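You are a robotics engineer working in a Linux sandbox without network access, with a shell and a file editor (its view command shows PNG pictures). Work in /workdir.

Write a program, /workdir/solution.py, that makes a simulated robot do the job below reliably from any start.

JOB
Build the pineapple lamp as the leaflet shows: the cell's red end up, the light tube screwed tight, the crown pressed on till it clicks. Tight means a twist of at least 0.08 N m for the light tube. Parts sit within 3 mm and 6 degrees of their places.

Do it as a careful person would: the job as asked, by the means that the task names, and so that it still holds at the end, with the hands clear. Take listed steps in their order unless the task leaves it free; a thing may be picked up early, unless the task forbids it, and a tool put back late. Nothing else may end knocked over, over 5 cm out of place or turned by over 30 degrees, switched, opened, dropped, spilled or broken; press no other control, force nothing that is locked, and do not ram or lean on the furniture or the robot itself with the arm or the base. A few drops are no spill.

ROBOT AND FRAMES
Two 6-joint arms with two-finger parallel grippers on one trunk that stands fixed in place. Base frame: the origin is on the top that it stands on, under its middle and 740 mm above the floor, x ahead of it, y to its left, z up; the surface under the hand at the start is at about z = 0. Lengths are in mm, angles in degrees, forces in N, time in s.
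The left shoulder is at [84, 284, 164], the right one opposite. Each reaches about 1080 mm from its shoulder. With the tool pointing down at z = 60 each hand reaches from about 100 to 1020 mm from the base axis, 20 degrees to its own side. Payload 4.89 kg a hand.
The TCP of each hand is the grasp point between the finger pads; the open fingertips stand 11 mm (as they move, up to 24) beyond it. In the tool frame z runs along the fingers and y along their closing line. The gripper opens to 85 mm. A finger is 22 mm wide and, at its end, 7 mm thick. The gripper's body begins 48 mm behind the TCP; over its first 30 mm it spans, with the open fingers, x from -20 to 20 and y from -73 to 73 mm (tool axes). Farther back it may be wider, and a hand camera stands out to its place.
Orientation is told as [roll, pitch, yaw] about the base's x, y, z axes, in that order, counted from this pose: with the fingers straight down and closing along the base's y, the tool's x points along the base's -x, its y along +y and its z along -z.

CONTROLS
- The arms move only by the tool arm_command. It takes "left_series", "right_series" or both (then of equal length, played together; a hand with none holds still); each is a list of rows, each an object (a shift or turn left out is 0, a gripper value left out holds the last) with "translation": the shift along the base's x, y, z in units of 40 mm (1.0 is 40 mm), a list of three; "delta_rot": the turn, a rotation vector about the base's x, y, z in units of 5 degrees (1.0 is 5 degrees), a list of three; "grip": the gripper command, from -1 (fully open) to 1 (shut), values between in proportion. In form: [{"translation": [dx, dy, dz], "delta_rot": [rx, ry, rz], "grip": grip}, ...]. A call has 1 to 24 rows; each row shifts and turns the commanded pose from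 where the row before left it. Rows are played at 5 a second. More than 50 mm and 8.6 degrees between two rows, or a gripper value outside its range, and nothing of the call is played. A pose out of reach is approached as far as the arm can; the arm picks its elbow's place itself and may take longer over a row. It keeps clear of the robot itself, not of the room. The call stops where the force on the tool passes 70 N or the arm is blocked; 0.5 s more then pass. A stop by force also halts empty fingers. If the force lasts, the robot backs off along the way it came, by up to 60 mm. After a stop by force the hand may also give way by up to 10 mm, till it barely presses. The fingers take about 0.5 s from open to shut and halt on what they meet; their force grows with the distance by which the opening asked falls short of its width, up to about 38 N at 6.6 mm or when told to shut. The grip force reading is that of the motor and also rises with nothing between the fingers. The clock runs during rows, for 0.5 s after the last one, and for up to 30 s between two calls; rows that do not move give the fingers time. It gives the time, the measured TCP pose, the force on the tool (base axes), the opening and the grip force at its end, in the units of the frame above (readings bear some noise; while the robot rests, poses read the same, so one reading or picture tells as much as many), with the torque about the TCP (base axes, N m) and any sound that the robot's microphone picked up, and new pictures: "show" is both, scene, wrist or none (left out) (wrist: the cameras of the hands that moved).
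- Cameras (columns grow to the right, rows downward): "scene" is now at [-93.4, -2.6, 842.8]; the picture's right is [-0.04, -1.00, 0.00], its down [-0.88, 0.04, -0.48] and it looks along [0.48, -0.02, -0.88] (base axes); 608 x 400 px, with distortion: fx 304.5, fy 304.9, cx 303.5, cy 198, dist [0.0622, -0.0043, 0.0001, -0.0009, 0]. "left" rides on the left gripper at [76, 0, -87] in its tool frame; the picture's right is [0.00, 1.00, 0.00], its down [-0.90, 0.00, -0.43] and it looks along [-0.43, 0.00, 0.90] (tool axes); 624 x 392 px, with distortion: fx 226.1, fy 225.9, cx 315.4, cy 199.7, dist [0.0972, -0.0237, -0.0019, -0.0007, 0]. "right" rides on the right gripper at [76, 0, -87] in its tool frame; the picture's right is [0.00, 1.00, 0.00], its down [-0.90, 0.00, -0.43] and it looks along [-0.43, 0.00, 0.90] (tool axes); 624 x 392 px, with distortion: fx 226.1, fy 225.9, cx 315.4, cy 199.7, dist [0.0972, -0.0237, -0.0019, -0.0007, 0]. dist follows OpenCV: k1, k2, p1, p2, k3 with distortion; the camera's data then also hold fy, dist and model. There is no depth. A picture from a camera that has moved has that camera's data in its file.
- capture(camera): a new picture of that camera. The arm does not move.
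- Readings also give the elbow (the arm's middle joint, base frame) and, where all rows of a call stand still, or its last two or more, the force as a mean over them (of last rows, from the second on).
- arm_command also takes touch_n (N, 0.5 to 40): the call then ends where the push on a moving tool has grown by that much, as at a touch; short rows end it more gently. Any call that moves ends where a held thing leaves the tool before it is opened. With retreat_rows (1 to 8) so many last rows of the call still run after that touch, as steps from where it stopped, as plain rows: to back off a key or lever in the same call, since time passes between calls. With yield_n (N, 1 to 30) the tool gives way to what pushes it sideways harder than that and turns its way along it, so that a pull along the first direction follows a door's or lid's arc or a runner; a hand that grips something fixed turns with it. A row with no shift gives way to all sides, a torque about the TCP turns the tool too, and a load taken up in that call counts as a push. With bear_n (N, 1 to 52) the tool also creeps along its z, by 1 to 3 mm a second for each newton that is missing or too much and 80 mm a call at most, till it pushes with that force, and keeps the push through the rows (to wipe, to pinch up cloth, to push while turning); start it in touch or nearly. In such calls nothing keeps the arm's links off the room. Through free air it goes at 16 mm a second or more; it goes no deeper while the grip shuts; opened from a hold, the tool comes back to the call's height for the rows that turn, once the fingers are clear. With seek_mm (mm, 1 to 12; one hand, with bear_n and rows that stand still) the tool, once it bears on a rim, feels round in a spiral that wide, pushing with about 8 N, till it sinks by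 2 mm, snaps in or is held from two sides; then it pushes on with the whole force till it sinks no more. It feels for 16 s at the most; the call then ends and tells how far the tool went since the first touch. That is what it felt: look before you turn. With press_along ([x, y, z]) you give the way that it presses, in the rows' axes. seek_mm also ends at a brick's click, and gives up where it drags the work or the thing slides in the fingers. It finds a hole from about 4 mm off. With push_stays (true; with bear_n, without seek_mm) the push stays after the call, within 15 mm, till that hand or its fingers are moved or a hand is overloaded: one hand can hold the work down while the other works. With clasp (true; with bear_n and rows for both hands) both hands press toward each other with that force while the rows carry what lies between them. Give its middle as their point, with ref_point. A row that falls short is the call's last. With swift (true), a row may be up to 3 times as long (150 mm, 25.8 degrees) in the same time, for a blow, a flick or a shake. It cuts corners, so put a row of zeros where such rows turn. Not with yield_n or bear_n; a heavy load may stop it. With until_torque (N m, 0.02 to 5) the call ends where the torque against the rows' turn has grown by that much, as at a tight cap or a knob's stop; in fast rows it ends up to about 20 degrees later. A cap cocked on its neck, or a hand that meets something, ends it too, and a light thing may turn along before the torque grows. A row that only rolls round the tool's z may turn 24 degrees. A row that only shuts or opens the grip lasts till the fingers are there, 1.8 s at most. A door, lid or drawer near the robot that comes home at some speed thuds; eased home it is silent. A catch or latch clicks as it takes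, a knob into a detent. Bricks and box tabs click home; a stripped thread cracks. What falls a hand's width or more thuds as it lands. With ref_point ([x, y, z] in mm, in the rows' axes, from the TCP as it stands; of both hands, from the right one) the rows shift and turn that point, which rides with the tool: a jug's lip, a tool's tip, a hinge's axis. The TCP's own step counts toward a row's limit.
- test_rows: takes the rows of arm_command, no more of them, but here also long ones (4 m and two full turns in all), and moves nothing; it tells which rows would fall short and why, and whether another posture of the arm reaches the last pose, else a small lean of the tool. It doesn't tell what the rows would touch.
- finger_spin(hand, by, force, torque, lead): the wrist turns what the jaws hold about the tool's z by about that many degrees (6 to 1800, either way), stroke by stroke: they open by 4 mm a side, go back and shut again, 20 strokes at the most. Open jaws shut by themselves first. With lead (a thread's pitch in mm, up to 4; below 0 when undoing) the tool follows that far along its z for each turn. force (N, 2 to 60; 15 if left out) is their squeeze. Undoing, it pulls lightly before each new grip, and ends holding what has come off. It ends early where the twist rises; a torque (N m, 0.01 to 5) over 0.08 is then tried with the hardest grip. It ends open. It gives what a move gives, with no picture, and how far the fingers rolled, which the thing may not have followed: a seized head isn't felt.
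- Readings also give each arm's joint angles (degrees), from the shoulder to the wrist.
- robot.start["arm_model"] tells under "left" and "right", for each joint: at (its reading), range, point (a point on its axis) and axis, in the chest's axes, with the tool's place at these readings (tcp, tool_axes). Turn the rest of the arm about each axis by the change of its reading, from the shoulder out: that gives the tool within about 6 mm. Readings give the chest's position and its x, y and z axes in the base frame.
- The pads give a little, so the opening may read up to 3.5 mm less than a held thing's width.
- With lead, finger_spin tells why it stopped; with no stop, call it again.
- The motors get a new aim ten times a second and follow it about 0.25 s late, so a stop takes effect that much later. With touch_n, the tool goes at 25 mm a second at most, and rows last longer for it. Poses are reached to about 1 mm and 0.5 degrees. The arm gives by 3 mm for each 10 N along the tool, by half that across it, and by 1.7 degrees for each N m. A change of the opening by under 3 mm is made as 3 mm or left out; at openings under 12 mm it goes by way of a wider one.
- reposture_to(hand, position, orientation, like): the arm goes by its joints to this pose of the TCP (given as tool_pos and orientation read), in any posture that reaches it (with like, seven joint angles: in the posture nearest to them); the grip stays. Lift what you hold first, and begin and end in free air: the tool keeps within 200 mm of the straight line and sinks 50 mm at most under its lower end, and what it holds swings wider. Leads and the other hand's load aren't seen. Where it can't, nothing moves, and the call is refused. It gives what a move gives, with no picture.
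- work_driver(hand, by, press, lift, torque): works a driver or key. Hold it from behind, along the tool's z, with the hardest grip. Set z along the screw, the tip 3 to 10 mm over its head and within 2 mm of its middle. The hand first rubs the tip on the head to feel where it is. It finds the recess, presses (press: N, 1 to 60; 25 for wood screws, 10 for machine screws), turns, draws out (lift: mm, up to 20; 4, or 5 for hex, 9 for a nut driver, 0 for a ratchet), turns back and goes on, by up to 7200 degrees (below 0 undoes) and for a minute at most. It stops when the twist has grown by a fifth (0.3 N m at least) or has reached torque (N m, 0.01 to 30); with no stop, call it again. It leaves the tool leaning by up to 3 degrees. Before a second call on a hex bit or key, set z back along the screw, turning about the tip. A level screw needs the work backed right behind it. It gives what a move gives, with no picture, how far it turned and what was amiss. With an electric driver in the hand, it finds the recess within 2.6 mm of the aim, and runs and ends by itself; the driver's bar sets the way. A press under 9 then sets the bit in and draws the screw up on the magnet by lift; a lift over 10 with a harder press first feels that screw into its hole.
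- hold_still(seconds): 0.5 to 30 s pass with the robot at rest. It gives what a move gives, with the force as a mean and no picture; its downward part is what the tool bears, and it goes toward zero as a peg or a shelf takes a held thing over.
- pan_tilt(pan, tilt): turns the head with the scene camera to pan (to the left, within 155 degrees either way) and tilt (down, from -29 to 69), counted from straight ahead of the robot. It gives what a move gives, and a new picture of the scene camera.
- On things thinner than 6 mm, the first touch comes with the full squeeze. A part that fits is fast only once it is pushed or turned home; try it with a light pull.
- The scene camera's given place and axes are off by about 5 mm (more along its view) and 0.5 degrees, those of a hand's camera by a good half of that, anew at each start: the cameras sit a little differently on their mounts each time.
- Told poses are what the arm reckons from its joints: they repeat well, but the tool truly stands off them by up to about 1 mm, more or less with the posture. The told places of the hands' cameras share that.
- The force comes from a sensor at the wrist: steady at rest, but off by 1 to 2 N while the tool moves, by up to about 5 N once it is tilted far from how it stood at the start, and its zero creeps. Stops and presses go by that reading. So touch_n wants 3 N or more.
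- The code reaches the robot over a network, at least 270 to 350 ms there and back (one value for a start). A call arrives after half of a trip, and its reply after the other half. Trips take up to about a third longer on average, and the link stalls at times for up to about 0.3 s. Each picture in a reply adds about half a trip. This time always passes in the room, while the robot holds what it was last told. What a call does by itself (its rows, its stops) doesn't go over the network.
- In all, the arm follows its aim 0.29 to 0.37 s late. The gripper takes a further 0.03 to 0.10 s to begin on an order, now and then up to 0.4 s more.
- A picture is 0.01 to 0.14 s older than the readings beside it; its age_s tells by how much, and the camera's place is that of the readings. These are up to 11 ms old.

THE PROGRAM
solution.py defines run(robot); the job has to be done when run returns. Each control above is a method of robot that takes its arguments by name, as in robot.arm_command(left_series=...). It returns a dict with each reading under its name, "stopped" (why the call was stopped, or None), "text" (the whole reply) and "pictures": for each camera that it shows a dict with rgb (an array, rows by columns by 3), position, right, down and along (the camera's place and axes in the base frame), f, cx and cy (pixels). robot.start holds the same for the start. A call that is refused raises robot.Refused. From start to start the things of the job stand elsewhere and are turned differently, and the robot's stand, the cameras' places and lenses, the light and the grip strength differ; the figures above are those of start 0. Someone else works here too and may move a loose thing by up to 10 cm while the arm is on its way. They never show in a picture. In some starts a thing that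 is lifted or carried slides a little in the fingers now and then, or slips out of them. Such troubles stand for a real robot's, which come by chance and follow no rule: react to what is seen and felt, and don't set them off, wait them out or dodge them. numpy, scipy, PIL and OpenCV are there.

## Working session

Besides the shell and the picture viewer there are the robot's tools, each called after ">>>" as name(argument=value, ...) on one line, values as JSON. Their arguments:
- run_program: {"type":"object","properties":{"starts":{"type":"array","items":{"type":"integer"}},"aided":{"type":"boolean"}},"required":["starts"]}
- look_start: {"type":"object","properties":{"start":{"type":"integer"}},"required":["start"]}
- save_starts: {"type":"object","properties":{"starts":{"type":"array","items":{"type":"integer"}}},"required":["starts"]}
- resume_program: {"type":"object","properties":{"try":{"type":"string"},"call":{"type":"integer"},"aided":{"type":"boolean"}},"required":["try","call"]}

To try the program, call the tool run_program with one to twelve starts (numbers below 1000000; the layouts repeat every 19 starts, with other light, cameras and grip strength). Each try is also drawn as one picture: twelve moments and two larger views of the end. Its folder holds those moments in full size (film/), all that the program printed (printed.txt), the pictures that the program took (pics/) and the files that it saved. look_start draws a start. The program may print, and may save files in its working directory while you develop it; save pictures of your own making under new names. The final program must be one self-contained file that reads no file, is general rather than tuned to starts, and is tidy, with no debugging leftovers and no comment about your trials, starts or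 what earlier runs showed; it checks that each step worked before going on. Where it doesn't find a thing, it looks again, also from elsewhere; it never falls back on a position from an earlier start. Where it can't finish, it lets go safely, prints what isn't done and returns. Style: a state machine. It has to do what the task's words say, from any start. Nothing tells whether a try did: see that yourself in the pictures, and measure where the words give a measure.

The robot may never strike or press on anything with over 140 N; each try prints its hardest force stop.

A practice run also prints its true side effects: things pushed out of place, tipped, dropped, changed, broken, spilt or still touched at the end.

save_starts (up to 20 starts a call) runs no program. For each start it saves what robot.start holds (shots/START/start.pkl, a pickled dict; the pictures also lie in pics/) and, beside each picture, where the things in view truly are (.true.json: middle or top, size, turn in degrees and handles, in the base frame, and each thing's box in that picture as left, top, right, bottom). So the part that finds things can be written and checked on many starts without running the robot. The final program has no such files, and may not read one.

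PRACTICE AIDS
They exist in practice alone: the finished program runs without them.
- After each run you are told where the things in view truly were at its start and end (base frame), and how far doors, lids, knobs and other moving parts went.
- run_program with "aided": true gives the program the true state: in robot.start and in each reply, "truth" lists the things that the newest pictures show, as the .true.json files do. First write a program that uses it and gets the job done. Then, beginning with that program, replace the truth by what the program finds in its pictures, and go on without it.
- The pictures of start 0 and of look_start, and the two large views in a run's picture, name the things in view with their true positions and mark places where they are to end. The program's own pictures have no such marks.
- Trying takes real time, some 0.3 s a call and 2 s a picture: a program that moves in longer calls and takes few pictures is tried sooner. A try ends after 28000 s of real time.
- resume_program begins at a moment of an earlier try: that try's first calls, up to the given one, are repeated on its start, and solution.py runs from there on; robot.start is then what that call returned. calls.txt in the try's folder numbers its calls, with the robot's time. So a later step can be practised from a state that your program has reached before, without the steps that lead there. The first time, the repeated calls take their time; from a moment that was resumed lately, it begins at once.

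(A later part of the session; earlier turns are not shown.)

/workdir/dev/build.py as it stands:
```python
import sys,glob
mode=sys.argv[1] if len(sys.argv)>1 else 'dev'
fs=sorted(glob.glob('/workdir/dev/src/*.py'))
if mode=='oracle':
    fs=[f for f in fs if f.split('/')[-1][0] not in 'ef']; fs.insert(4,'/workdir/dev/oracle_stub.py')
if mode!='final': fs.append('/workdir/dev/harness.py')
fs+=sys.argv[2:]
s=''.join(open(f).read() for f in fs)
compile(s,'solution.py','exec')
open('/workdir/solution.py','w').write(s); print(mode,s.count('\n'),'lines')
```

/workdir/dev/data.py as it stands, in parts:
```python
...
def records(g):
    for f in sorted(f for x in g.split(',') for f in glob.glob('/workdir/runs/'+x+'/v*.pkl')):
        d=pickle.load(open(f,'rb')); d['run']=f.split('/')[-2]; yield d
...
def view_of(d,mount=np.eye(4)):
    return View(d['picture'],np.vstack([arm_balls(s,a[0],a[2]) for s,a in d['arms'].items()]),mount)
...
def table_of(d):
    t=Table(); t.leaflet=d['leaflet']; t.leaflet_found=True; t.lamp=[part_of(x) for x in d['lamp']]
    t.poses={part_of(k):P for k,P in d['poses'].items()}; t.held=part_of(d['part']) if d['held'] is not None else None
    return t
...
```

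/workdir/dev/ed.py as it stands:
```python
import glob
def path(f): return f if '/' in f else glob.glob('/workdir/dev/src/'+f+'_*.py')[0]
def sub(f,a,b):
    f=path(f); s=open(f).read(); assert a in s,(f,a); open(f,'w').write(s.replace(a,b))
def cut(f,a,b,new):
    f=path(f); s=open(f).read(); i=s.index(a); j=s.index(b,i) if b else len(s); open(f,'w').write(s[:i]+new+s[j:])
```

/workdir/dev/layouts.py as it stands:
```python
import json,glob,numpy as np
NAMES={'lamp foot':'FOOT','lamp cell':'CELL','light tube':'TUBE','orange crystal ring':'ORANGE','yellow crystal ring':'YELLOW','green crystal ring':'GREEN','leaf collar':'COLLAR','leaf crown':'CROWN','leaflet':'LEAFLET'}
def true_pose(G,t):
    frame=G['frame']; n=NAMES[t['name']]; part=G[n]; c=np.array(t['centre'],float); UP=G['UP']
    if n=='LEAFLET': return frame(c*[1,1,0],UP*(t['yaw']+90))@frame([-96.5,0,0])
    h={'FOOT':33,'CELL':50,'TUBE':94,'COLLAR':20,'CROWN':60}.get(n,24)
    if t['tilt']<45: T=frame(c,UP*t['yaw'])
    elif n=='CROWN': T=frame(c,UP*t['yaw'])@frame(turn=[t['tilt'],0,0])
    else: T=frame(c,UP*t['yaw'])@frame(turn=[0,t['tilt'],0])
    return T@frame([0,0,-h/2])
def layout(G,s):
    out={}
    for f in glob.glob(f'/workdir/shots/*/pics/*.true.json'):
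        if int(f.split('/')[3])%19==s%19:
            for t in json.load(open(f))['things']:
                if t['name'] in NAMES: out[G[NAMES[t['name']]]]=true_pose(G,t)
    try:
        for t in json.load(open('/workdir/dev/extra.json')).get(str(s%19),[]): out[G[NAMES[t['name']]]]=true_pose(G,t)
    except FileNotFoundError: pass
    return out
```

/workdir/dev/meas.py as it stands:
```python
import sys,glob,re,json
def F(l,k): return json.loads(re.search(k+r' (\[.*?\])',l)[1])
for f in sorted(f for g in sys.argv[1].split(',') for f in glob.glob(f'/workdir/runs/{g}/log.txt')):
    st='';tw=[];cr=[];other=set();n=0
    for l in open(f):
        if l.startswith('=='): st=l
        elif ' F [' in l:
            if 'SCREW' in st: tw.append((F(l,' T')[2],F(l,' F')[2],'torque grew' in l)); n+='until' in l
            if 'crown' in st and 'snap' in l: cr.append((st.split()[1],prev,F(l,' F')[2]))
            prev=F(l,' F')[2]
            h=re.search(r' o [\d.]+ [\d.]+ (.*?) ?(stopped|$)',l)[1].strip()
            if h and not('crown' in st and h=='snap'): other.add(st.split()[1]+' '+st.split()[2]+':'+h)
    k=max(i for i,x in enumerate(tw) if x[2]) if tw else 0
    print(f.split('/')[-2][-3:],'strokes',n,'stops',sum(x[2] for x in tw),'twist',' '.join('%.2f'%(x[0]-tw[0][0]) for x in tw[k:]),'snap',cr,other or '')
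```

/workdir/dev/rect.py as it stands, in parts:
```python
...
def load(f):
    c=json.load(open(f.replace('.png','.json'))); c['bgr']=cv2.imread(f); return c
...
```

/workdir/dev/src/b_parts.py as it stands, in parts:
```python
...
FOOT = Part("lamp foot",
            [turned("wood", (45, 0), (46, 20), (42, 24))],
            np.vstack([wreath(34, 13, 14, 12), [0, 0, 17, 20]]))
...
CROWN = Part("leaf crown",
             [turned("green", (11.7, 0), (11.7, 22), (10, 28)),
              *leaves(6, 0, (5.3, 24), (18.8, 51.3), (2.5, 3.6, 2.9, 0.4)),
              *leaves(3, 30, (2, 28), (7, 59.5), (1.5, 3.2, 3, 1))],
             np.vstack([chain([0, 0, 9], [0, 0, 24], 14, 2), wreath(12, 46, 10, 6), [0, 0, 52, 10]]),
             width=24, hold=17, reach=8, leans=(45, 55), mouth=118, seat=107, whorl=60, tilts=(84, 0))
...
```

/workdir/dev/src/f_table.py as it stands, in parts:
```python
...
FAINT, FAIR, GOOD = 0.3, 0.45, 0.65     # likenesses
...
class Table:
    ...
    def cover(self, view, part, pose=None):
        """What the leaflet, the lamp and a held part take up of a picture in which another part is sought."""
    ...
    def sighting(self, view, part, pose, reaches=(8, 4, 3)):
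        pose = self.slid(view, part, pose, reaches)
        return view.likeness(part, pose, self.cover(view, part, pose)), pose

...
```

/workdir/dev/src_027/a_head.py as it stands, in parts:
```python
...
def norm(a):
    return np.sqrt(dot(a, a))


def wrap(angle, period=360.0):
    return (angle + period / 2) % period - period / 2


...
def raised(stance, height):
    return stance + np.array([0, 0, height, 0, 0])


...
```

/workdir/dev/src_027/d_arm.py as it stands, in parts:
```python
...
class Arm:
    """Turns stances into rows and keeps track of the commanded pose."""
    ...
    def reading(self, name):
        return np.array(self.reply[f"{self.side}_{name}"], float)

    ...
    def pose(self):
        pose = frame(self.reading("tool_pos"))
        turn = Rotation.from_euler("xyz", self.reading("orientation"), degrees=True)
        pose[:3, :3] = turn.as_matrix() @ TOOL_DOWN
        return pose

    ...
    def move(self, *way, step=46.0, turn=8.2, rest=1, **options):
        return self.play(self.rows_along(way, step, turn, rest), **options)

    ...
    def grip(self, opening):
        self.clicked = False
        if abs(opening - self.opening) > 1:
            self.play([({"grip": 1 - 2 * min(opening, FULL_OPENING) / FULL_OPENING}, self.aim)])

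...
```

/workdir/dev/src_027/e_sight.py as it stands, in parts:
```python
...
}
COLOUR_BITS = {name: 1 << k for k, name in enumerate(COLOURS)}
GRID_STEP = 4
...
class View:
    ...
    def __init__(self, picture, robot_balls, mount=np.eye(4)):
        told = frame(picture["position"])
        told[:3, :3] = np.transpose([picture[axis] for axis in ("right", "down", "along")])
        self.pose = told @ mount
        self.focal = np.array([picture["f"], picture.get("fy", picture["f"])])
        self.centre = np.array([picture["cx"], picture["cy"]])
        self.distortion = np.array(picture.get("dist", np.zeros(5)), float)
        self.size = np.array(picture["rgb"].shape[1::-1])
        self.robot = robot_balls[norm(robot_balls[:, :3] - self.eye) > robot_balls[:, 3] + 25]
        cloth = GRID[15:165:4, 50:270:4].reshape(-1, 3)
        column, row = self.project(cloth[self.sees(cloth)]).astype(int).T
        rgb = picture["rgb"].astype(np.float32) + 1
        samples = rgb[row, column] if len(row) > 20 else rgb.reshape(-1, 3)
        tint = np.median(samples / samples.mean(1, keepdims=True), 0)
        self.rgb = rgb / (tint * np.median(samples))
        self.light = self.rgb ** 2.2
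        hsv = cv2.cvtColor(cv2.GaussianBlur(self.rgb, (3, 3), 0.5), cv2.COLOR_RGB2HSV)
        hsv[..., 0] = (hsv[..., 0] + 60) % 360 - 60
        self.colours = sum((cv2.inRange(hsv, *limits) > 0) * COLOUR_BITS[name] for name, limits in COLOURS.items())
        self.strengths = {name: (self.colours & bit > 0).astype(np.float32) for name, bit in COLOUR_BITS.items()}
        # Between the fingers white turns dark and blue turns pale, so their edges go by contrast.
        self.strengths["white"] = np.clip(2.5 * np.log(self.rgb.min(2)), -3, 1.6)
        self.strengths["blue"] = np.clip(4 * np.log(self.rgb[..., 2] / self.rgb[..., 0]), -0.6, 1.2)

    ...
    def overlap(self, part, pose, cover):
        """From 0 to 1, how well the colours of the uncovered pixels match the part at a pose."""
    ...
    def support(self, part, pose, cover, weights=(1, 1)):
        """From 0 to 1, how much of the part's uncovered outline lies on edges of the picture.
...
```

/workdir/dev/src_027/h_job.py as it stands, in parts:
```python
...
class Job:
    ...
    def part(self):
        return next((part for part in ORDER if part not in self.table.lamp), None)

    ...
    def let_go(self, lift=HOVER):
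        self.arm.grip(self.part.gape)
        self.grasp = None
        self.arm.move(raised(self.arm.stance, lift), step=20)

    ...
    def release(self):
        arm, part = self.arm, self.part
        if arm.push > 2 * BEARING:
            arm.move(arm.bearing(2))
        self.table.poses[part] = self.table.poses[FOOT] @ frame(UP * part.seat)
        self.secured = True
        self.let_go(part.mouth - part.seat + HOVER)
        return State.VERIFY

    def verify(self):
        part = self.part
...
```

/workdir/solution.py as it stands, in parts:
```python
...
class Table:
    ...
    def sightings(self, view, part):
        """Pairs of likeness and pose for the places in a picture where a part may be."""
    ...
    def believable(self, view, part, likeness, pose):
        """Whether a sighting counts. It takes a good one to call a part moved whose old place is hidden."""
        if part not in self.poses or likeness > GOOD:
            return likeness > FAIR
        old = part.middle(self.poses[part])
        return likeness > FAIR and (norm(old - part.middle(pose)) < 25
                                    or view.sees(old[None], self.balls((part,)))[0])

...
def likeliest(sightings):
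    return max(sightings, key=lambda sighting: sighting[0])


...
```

```bash
cd /workdir/dev && python meas.py '030*'; cd ../runs; awk '/^== ALIGN leaf crown/{p=1} p' 030_start4141/log.txt | cut -c1-200; grep -B8 -A3 '!!' 030_start50618/log.txt | cut -c1-200
```

```text
137 strokes 5 stops 1 twist -0.08 -0.08 0.09 0.11 0.11 0.12 0.13 0.13 0.13 0.24 snap [('PRESS', 26.7, 30.0)] 
141 strokes 7 stops 1 twist -0.09 -0.08 0.03 0.03 0.04 0.08 0.09 0.12 0.10 0.11 0.09 0.19 snap [('PRESS', 12.5, 16.7)] 
618 strokes 5 stops 1 twist -0.08 -0.03 0.08 0.09 0.10 0.11 0.12 0.12 0.14 0.15 0.12 0.15 0.25 snap [('PRESS', 21.7, 22.1)] 
216 strokes 5 stops 1 twist -0.09 -0.06 0.07 0.07 0.08 0.08 0.11 0.13 0.11 0.11 0.17 0.15 0.21 snap [('PRESS', 27.3, 31.9)] 
== ALIGN leaf crown cpu 67
      truth leaf crown [280.0, 66.0, 162.0] 105.0 0 [132.0, 192.0]
   317 t639 l n11 [288.6, 57.4, 160.0] [0.1, 45.1, -45.2] F [1.8, 1.4, -2.0] T [0.04, 0.25, 0.19] o 24.0 45.9  
   view 46 left
   in_hand leaf crown [-11.96   0.    28.09] slip [ 0.04 -0.    0.04] 0.2 0.64
   locate lamp foot [223.7 121.   12. ] t0 h0
== INSERT leaf crown cpu 68
      truth leaf crown [222.0, 122.0, 162.0] 105.0 0 [132.0, 191.0]
   319 t643 l n5 [230.9, 113.0, 159.9] [0.2, 45.0, -45.2] F [2.3, 1.7, -1.7] T [-0.01, 0.28, 0.24] o 24.0 45.9  
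      truth leaf crown [223.0, 122.0, 146.0] 105.0 0 [116.0, 176.0]
   320 t646 l n13 touch_n=5 [231.1, 113.6, 144.5] [0.2, 45.0, -45.2] F [2.5, 1.4, -1.6] T [-0.01, 0.27, 0.21] o 24.0 46.2  stopped in row 8 (left hand): the force on the tool changed by as much as was
   gap 9.2
   gap 9.2
   gap 9.2
      truth leaf crown [223.0, 122.0, 151.0] 105.0 0 [121.0, 180.0]
   321 t647 l n1 [231.0, 113.4, 148.8] [0.2, 45.0, -45.2] F [2.3, 1.4, -2.1] T [0.04, 0.32, 0.2] o 24.0 45.8  
      truth leaf crown [224.0, 121.0, 150.0] 105.0 0 [120.0, 180.0]
   322 t648 l n2 [232.3, 112.3, 148.7] [0.2, 45.0, -45.2] F [2.1, 1.8, -1.8] T [-0.02, 0.28, 0.19] o 24.0 45.9  
      truth leaf crown [224.0, 121.0, 138.0] 105.0 0 [108.0, 168.0]
   323 t650 l n9 touch_n=5 [232.0, 112.7, 136.3] [0.2, 45.1, -45.2] F [2.2, 1.1, -0.3] T [0.05, 0.26, 0.2] o 24.0 45.9  stopped in row 7 (left hand): the force on the tool changed by as much as was as
   gap 1.0
   gap 1.0
== PRESS leaf crown cpu 68
   324 t652 l n2 [232.1, 112.6, 136.2] [0.2, 45.2, -45.1] F [2.1, 1.7, 2.1] T [0.05, 0.29, 0.24] o 24.0 45.8  
   325 t653 l n2 [232.4, 112.4, 136.0] [0.2, 45.3, -45.1] F [1.7, 1.8, 9.0] T [0.16, 0.36, 0.21] o 24.0 45.8  
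   326 t654 l n2 [232.6, 112.2, 135.5] [0.2, 45.4, -45.1] F [1.4, 2.7, 12.5] T [0.19, 0.42, 0.24] o 24.0 45.1  
   327 t656 l n2 [232.7, 112.8, 134.9] [0.2, 45.7, -44.9] F [0.1, 3.6, 16.7] T [0.24, 0.32, 0.08] o 24.0 45.6 snap 
== RELEASE leaf crown cpu 68
   328 t657 l n2 [232.5, 113.0, 135.0] [0.2, 45.5, -44.8] F [2.4, 1.7, -1.1] T [0.18, 0.28, 0.11] o 24.0 45.4  
   329 t659 l n1 [232.5, 113.0, 134.9] [0.2, 45.5, -44.8] F [2.1, 1.5, -1.7] T [0.0, 0.29, 0.2] o 52.4 0.0  
   330 t661 l n5 [232.2, 112.6, 211.2] [0.2, 45.4, -44.8] F [2.5, 1.7, -2.2] T [0.05, 0.37, 0.23] o 52.4 0.1  
== VERIFY leaf crown cpu 68
   332 t664 l n10 [193.1, 151.3, 256.8] [0.0, -24.9, -44.9] F [-0.5, -1.1, 1.2] T [0.2, -0.06, 0.08] o 52.4 0.1  
   333 t665 l n1 [193.2, 151.3, 256.7] [0.0, -24.8, -44.9] F [-0.5, -0.9, 1.4] T [0.2, -0.05, 0.06] o 85.3 0.0  
   view 47 left
   locate lamp foot [223.8 120.8  12. ] t0 h0
   on_lamp leaf crown 0.8 0.48
== FINISH None cpu 69
   336 t673 l n24 [32.8, 742.3, 380.3] [-0.1, -4.4, 106.4] F [0.6, 0.2, -0.2] T [-0.04, 0.07, -0.01] o 85.3 0.1  
   337 t675 l n6 [-191.8, 769.6, 380.0] [0.1, 0.2, 140.1] F [0.5, -0.3, 0.1] T [0.05, 0.06, -0.02] o 85.3 0.0  
      truth orange crystal ring [216.0, -125.0, 78.0] 127.0 0 [66.0, 90.0]
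   140 t315 r n4 [218.9, -121.4, 92.4] [0.2, 35.1, 45.2] F [-1.0, -0.2, 0.3] T [0.02, -0.22, 0.07] o 54.7 38.5  
== ALIGN orange ring cpu 42
      truth orange crystal ring [167.0, 124.0, 144.0] 142.0 0 [132.0, 156.0]
   142 t318 r n7 [169.7, 128.2, 158.5] [-0.2, 35.3, 59.6] F [-1.0, -0.4, -0.1] T [0.02, -0.2, 0.1] o 54.7 38.6  
   view 20 right
   in_hand orange ring [-10.75  -0.    25.07] slip [ 0.12 -0.    0.08] -0.1 0.60
   update 2 leaflet [438. 198.] []
!! the lamp foot is not where it was
== RECOVER orange ring cpu 46
   144 t323 r n3 [169.9, 128.1, 158.5] [-0.2, 35.3, 59.6] F [-1.0, -0.4, -0.3] T [0.0, -0.19, 0.1] o 54.7 38.6  
      truth orange crystal ring [168.0, 124.0, 205.0] 142.0 0 [193.0, 217.0]
--
   view 21 None
   update 4 leaflet [440. 197.] []
== ALIGN orange ring cpu 48
      truth orange crystal ring [203.0, 44.0, 144.0] 67.0 0 [132.0, 157.0]
   150 t337 r n11 [207.1, 42.5, 159.2] [-0.2, 34.9, -15.0] F [0.0, -0.4, 0.9] T [0.0, -0.13, 0.03] o 54.7 38.9  
   view 22 right
   in_hand orange ring [-11.12  -0.    24.79] slip [-0.36  0.   -0.28] 0.4 0.56
   update 2 leaflet [440. 197.] []
!! the lamp foot is not where it was
== RECOVER orange ring cpu 51
   152 t342 r n3 [207.5, 42.5, 159.0] [-0.2, 34.9, -15.0] F [-0.1, -0.5, 0.6] T [0.02, -0.11, 0.01] o 54.7 38.0  
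      truth orange crystal ring [203.0, 44.0, 205.0] 67.0 0 [193.0, 218.0]
```

```bash
cd /workdir/dev && export OMP_NUM_THREADS=1 && cat > t_collar.py <<'E'
from data import *
rows=[]
for r in sorted(glob.glob('/workdir/runs/0*')):
    fs=sorted(glob.glob(r+'/v*.pkl'))[-2:]
    if len(fs)<2: continue
    a,b=[pickle.load(open(f,'rb')) for f in fs]
    if 'leaf collar' not in a.get('truth',{}) or a.get('tag')!='ALIGN' or a['part']!='leaf crown': continue
    st=a['arms'][a['hand']][0]; y0,y1=a['truth']['leaf collar']['yaw'],b['truth']['leaf collar']['yaw']
    rows.append((wrap(y0-st[3]-90,45),wrap(y1-y0),st[4],r.split('/')[-1],b['truth']['lamp foot']['yaw']-a['truth']['lamp foot']['yaw']))
for x in sorted(rows): print('leaf off closing line %5.1f  collar turned %5.1f lean %.0f %s foot %.0f'%x)
E
python t_collar.py
cat > t_expo.py <<'E'
from data import *
out=[]
for r in sorted(x.split('/')[-1] for g in ('018*','019*','020*','027*','030*') for x in glob.glob('/workdir/runs/'+g)):
    L=[]
    for d in records(r):
        if d['tag']=='ALIGN':
            v=view_of(d,d['mount']); t=table_of(d); l,p=t.sighting(v,FOOT,t.poses[FOOT]); c=t.cover(v,FOOT,p)
            m=(v.cover({FOOT:p})&~c).astype(np.uint8); m=cv2.erode(m,np.ones((7,7)))>0
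            L.append((l,v.overlap(FOOT,p,c),v.support(FOOT,p,c),d['part'],np.median(d['picture']['rgb'][m],0) if m.any() else 0))
    if L: out.append((min(L,key=lambda x:x[0]),r))
for (l,o,s,p,c),r in sorted(out,key=lambda x:x[0][0])[:16]: print(r,'%.2f ov %.2f sup %.2f'%(l,o,s),p,c)
E
python t_expo.py
```

```text
leaf off closing line -16.0  collar turned  -6.0 lean 49 026_start13 foot 0
leaf off closing line -15.0  collar turned  -5.0 lean 49 030_start137 foot 0
leaf off closing line -15.0  collar turned  -5.0 lean 49 026_start8 foot 0
leaf off closing line  -0.1  collar turned   0.0 lean 49 023_start5 foot 0
leaf off closing line  -0.1  collar turned   0.0 lean 49 021_start16 foot 0
leaf off closing line  -0.1  collar turned   0.0 lean 49 024_start2 foot 0
leaf off closing line  -0.0  collar turned   0.0 lean 45 024_start11 foot 0
leaf off closing line  -0.0  collar turned  -1.0 lean 45 026_start11 foot 0
leaf off closing line  -0.0  collar turned   0.0 lean 49 021_start3 foot 0
leaf off closing line   0.0  collar turned  -1.0 lean 49 030_start777216 foot 0
leaf off closing line   0.0  collar turned   0.0 lean 45 023_start1 foot 0
leaf off closing line   0.1  collar turned   0.0 lean 45 030_start4141 foot 0
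leaf off closing line   0.9  collar turned   0.0 lean 49 028_start18 foot 0
leaf off closing line   1.0  collar turned   0.0 lean 45 025_start8 foot 0
leaf off closing line   1.0  collar turned  -1.0 lean 45 022_start14 foot 0
leaf off closing line   4.0  collar turned  -3.0 lean 49 030_start50618 foot 0
leaf off closing line  10.0  collar turned  -1.0 lean 49 028_start2 foot 0
030_start50618 0.29 ov 0.10 sup 0.85 orange ring [255. 254. 203.]
020_start115 0.48 ov 0.46 sup 0.51 leaf crown [229. 193. 139.]
019_start105 0.49 ov 0.49 sup 0.48 leaf crown [210. 170. 123.]
020_start119 0.51 ov 0.51 sup 0.50 leaf crown [255. 228. 167.]
018_start101 0.52 ov 0.55 sup 0.50 leaf crown [245. 207. 156.]
019_start110 0.53 ov 0.55 sup 0.51 leaf crown [241.5 192.  142. ]
020_start124 0.53 ov 0.55 sup 0.51 leaf crown [228. 197. 154.]
019_start112 0.54 ov 0.54 sup 0.53 leaf crown [218. 180. 131.]
019_start108 0.56 ov 0.58 sup 0.54 leaf crown [214. 172. 119.]
027_start133 0.58 ov 0.37 sup 0.92 orange ring [255. 254. 204.]
019_start114 0.61 ov 0.61 sup 0.60 leaf crown [215. 186. 142.]
020_start122 0.61 ov 0.65 sup 0.57 leaf crown [244.5 200.  147. ]
019_start103 0.62 ov 0.58 sup 0.67 leaf crown [209. 170. 127.]
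020_start116 0.63 ov 0.65 sup 0.62 leaf crown [212. 178. 132.]
020_start120 0.63 ov 0.65 sup 0.61 leaf crown [229. 184. 132.]
020_start126 0.64 ov 0.61 sup 0.67 leaf crown [213. 179. 133.]
```

```bash
cd /workdir/dev && cat > x_open.py <<'E'

def run(robot):
    arm=Arm(robot,'left')
    def say(t): print(t,arm.opening,arm.pose[:3,3].round(1),arm.reading('contact_force'),arm.reading('grip_force'))
    say('start')
    for lift in (0,2,2,2):
        arm.grip(28); say('open')
        if lift: arm.move(raised(arm.stance,lift)); say('LIFT')
        for o in (32,36,40,44,48,52):
            arm.grip(o); say('  open')
E
python build.py dev x_open.py
```

```text
dev 1827 lines
```

>>> resume_program(try="030_start4141", call=328, aided=true)

```text
start 4141: the program ran to its end; ended at 701 s after 31 calls; force stops 0; side effects: none; picture: runs/031_start4141/film.png
truly, at the start (base frame, mm): lamp foot middle [224.0, 121.0, 17.0], turned -104.0 degrees; lamp cell middle [-6.0, 83.0, 25.0], turned -97.0 degrees; orange crystal ring middle [209.0, -228.0, 12.0], turned -162.0 degrees; yellow crystal ring middle [32.0, 214.0, 12.0], turned 130.0 degrees; green crystal ring middle [121.0, -10.0, 12.0], turned -72.0 degrees; light tube middle [102.0, 137.0, 15.0], turned -175.0 degrees; leaf crown middle [210.0, -135.0, 15.0], turned 28.0 degrees; leaflet middle [427.0, 16.0, 133.0], turned -91.0 degrees; sealed bead pot middle [560.0, 510.0, 39.0], turned -90.0 degrees; sealed bead pot middle [550.0, -360.0, 39.0], turned -90.0 degrees; sealed bead pot middle [540.0, 600.0, 39.0], turned -90.0 degrees
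truly, at the end (base frame, mm): lamp foot middle [224.0, 121.0, 17.0], turned -115.0 degrees; orange crystal ring middle [224.0, 121.0, 36.0], turned -147.0 degrees; yellow crystal ring middle [223.0, 121.0, 60.0], turned 156.0 degrees; green crystal ring middle [223.0, 121.0, 84.0], turned 48.0 degrees; leaf collar middle [223.0, 121.0, 106.0], turned -45.0 degrees; leaf crown middle [224.0, 121.0, 137.0], turned 105.0 degrees; leaflet middle [427.0, 16.0, 133.0], turned -91.0 degrees
start 24.0 [232.6 112.7 135. ] [ 2.4  1.7 -1.1] 45.2
open 27.5 [232.6 112.7 134.9] [ 2.1  1.5 -1.7] 0.0
  open 31.6 [232.6 112.7 134.9] [ 2.1  1.8 -1.5] 0.0
  open 36.5 [232.6 112.7 134.9] [ 2.3  1.5 -1.9] 0.0
  open 40.5 [232.6 112.7 134.9] [ 2.   1.5 -1.7] 0.1
  open 44.3 [232.6 112.7 134.8] [ 2.2  1.4 -1.6] 0.1
  open 48.3 [232.6 112.7 134.8] [ 2.2  1.7 -1.6] 0.1
  open 52.4 [232.6 112.7 134.8] [ 2.2  1.6 -1.6] 0.1
open 27.5 [232.6 112.7 134.7] [ 2.2  1.6 -1.8] 0.1
LIFT 27.5 [232.5 112.9 136.6] [ 2.3  1.9 -2. ] 0.0
  open 31.6 [232.5 113.  136.6] [ 2.6  1.9 -1.7] 0.1
  open 36.5 [232.5 113.  136.6] [ 2.3  1.8 -1.7] 0.0
  open 40.5 [232.5 113.  136.6] [ 2.6  1.6 -1.9] 0.1
  open 44.3 [232.5 113.  136.5] [ 2.5  1.7 -2.2] 0.1
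  open 48.3 [232.5 113.  136.5] [ 2.4  1.3 -1.8] 0.2
  open 52.4 [232.5 113.  136.5] [ 2.5  1.7 -1.7] 0.1
open 28.4 [232.5 113.  136.4] [ 2.7  1.6 -1.8] 0.2
LIFT 28.4 [232.5 112.6 138.2] [ 2.4  1.6 -2.1] 0.0
  open 32.4 [232.5 112.6 138.2] [ 2.5  1.8 -2. ] 0.1
  open 36.5 [232.5 112.6 138.1] [ 2.5  1.6 -2. ] 0.0
  open 40.5 [232.5 112.7 138.1] [ 2.3  1.9 -2. ] 0.2
  open 44.3 [232.5 112.7 138. ] [ 2.5  1.7 -2. ] 0.1
  open 48.3 [232.5 112.7 138. ] [ 2.5  1.7 -2.1] 0.0
  open 52.4 [232.4 112.7 137.9] [ 2.4  1.7 -2.1] 0.1
open 28.4 [232.4 112.7 137.9] [ 2.5  1.6 -2.2] 0.0
LIFT 28.4 [232.2 112.8 140.5] [ 2.7  1.6 -2.2] 0.1
  open 32.4 [232.2 112.8 140.4] [ 2.7  1.8 -2.1] 0.0
  open 36.5 [232.2 112.8 140.4] [ 2.5  1.8 -2. ] 0.1
  open 40.5 [232.2 112.8 140.3] [ 2.5  2.1 -2. ] 0.0
  open 44.3 [232.2 112.8 140.3] [ 2.7  1.8 -1.8] 0.0
  open 48.3 [232.3 112.8 140.2] [ 2.7  1.6 -2. ] 0.0
  open 52.4 [232.3 112.8 140.2] [ 2.8  1.8 -1.7] 0.0
```

```bash
cd /workdir/dev && cat > x_open.py <<'E'

def run(robot):
    arm=Arm(robot,'left')
    def say(t): print(t,arm.opening,arm.pose[:3,3].round(1),arm.reading('orientation'),arm.reading('contact_force'),arm.reading('ft_torque'),arm.reading('grip_force'),arm.reply.get('heard'),arm.reply['stopped'])
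    say('start'); print(robot.start['text'][:300])
    r=robot.capture(camera='left'); print([(t['name'],t['centre'],t['yaw'],t['tilt']) for t in r['truth'] if 'leaf ' in t['name']])
    for o in (28,32,36,40,44,48,52):
        try: arm.grip(o)
        except Setback as e: print(e)
        say('  open')
E
python build.py dev x_open.py
```

```text
dev 1827 lines
```

>>> resume_program(try="029_start4141", call=300, aided=true)

```text
start 4141: the program ran to its end; ended at 593 s after 8 calls; force stops 0; side effects: none; picture: runs/032_start4141/film.png
truly, at the start (base frame, mm): lamp foot middle [224.0, 121.0, 17.0], turned -104.0 degrees; lamp cell middle [-6.0, 83.0, 25.0], turned -97.0 degrees; orange crystal ring middle [209.0, -228.0, 12.0], turned -162.0 degrees; yellow crystal ring middle [32.0, 214.0, 12.0], turned 130.0 degrees; green crystal ring middle [121.0, -10.0, 12.0], turned -72.0 degrees; light tube middle [102.0, 137.0, 15.0], turned -175.0 degrees; leaf crown middle [210.0, -135.0, 15.0], turned 28.0 degrees; leaflet middle [427.0, 16.0, 133.0], turned -91.0 degrees; sealed bead pot middle [560.0, 510.0, 39.0], turned -90.0 degrees; sealed bead pot middle [550.0, -360.0, 39.0], turned -90.0 degrees; sealed bead pot middle [540.0, 600.0, 39.0], turned -90.0 degrees
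truly, at the end (base frame, mm): lamp foot middle [224.0, 121.0, 17.0], turned -104.0 degrees; yellow crystal ring middle [223.0, 121.0, 60.0], turned 159.0 degrees; green crystal ring middle [223.0, 120.0, 84.0], turned 48.0 degrees; leaf collar middle [223.0, 121.0, 106.0], turned -45.0 degrees; leaf crown middle [224.0, 121.0, 137.0], turned 105.0 degrees; leaflet middle [427.0, 16.0, 133.0], turned -91.0 degrees
start 24.0 [232.2 112.6 134.3] [ -0.3  45.1 -45.1] [ 1.6  2.2 -0.5] [0.08 0.3  0.21] 45.1 None None
time_s: 583.6
left_tool_pos: [232.2, 112.6, 134.3]
left_orientation: [-0.3, 45.1, -45.1]
left_contact_force: [1.6, 2.2, -0.5]
left_ft_torque: [0.08, 0.3, 0.21]
left_opening: 24.0
left_grip_force: 45.1
left_joint angles: [40.6, 13.0, 0.0, 108.1, 76.0, 92.9, -3.2]
left_elbow: [128.1, 353.0, 577.9]
rig
[('leaf collar', [224.0, 121.0, 106.0], -45.0, 0), ('leaf crown', [224.0, 121.0, 137.0], 105.0, 0)]
  open 27.5 [232.2 112.6 134.2] [ -0.3  45.1 -45.1] [ 2.   1.9 -1.5] [-0.02  0.25  0.21] 0.0 None None
  open 31.6 [232.2 112.6 134.3] [ -0.3  45.1 -45.1] [ 2.1  2.  -1.6] [-0.04  0.26  0.23] 0.2 None None
  open 35.6 [232.2 112.6 134.2] [ -0.3  45.1 -45.1] [ 2.1  1.9 -1.4] [-0.03  0.25  0.21] 0.0 None None
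  open 39.7 [232.2 112.6 134.2] [ -0.3  45.1 -45.1] [ 2.3  1.6 -1.2] [-0.02  0.26  0.21] 0.1 None None
  open 43.5 [232.2 112.6 134.2] [ -0.2  45.1 -45.1] [ 2.1  1.6 -1.4] [0.01 0.26 0.2 ] 0.1 None None
  open 47.5 [232.2 112.6 134.2] [ -0.3  45.1 -45.1] [ 2.2  1.9 -1.7] [0.   0.28 0.22] 0.1 None None
  open 51.6 [232.2 112.6 134.2] [ -0.3  45.1 -45.1] [ 2.4  1.8 -1.4] [-0.02  0.3   0.24] 0.1 None None
```

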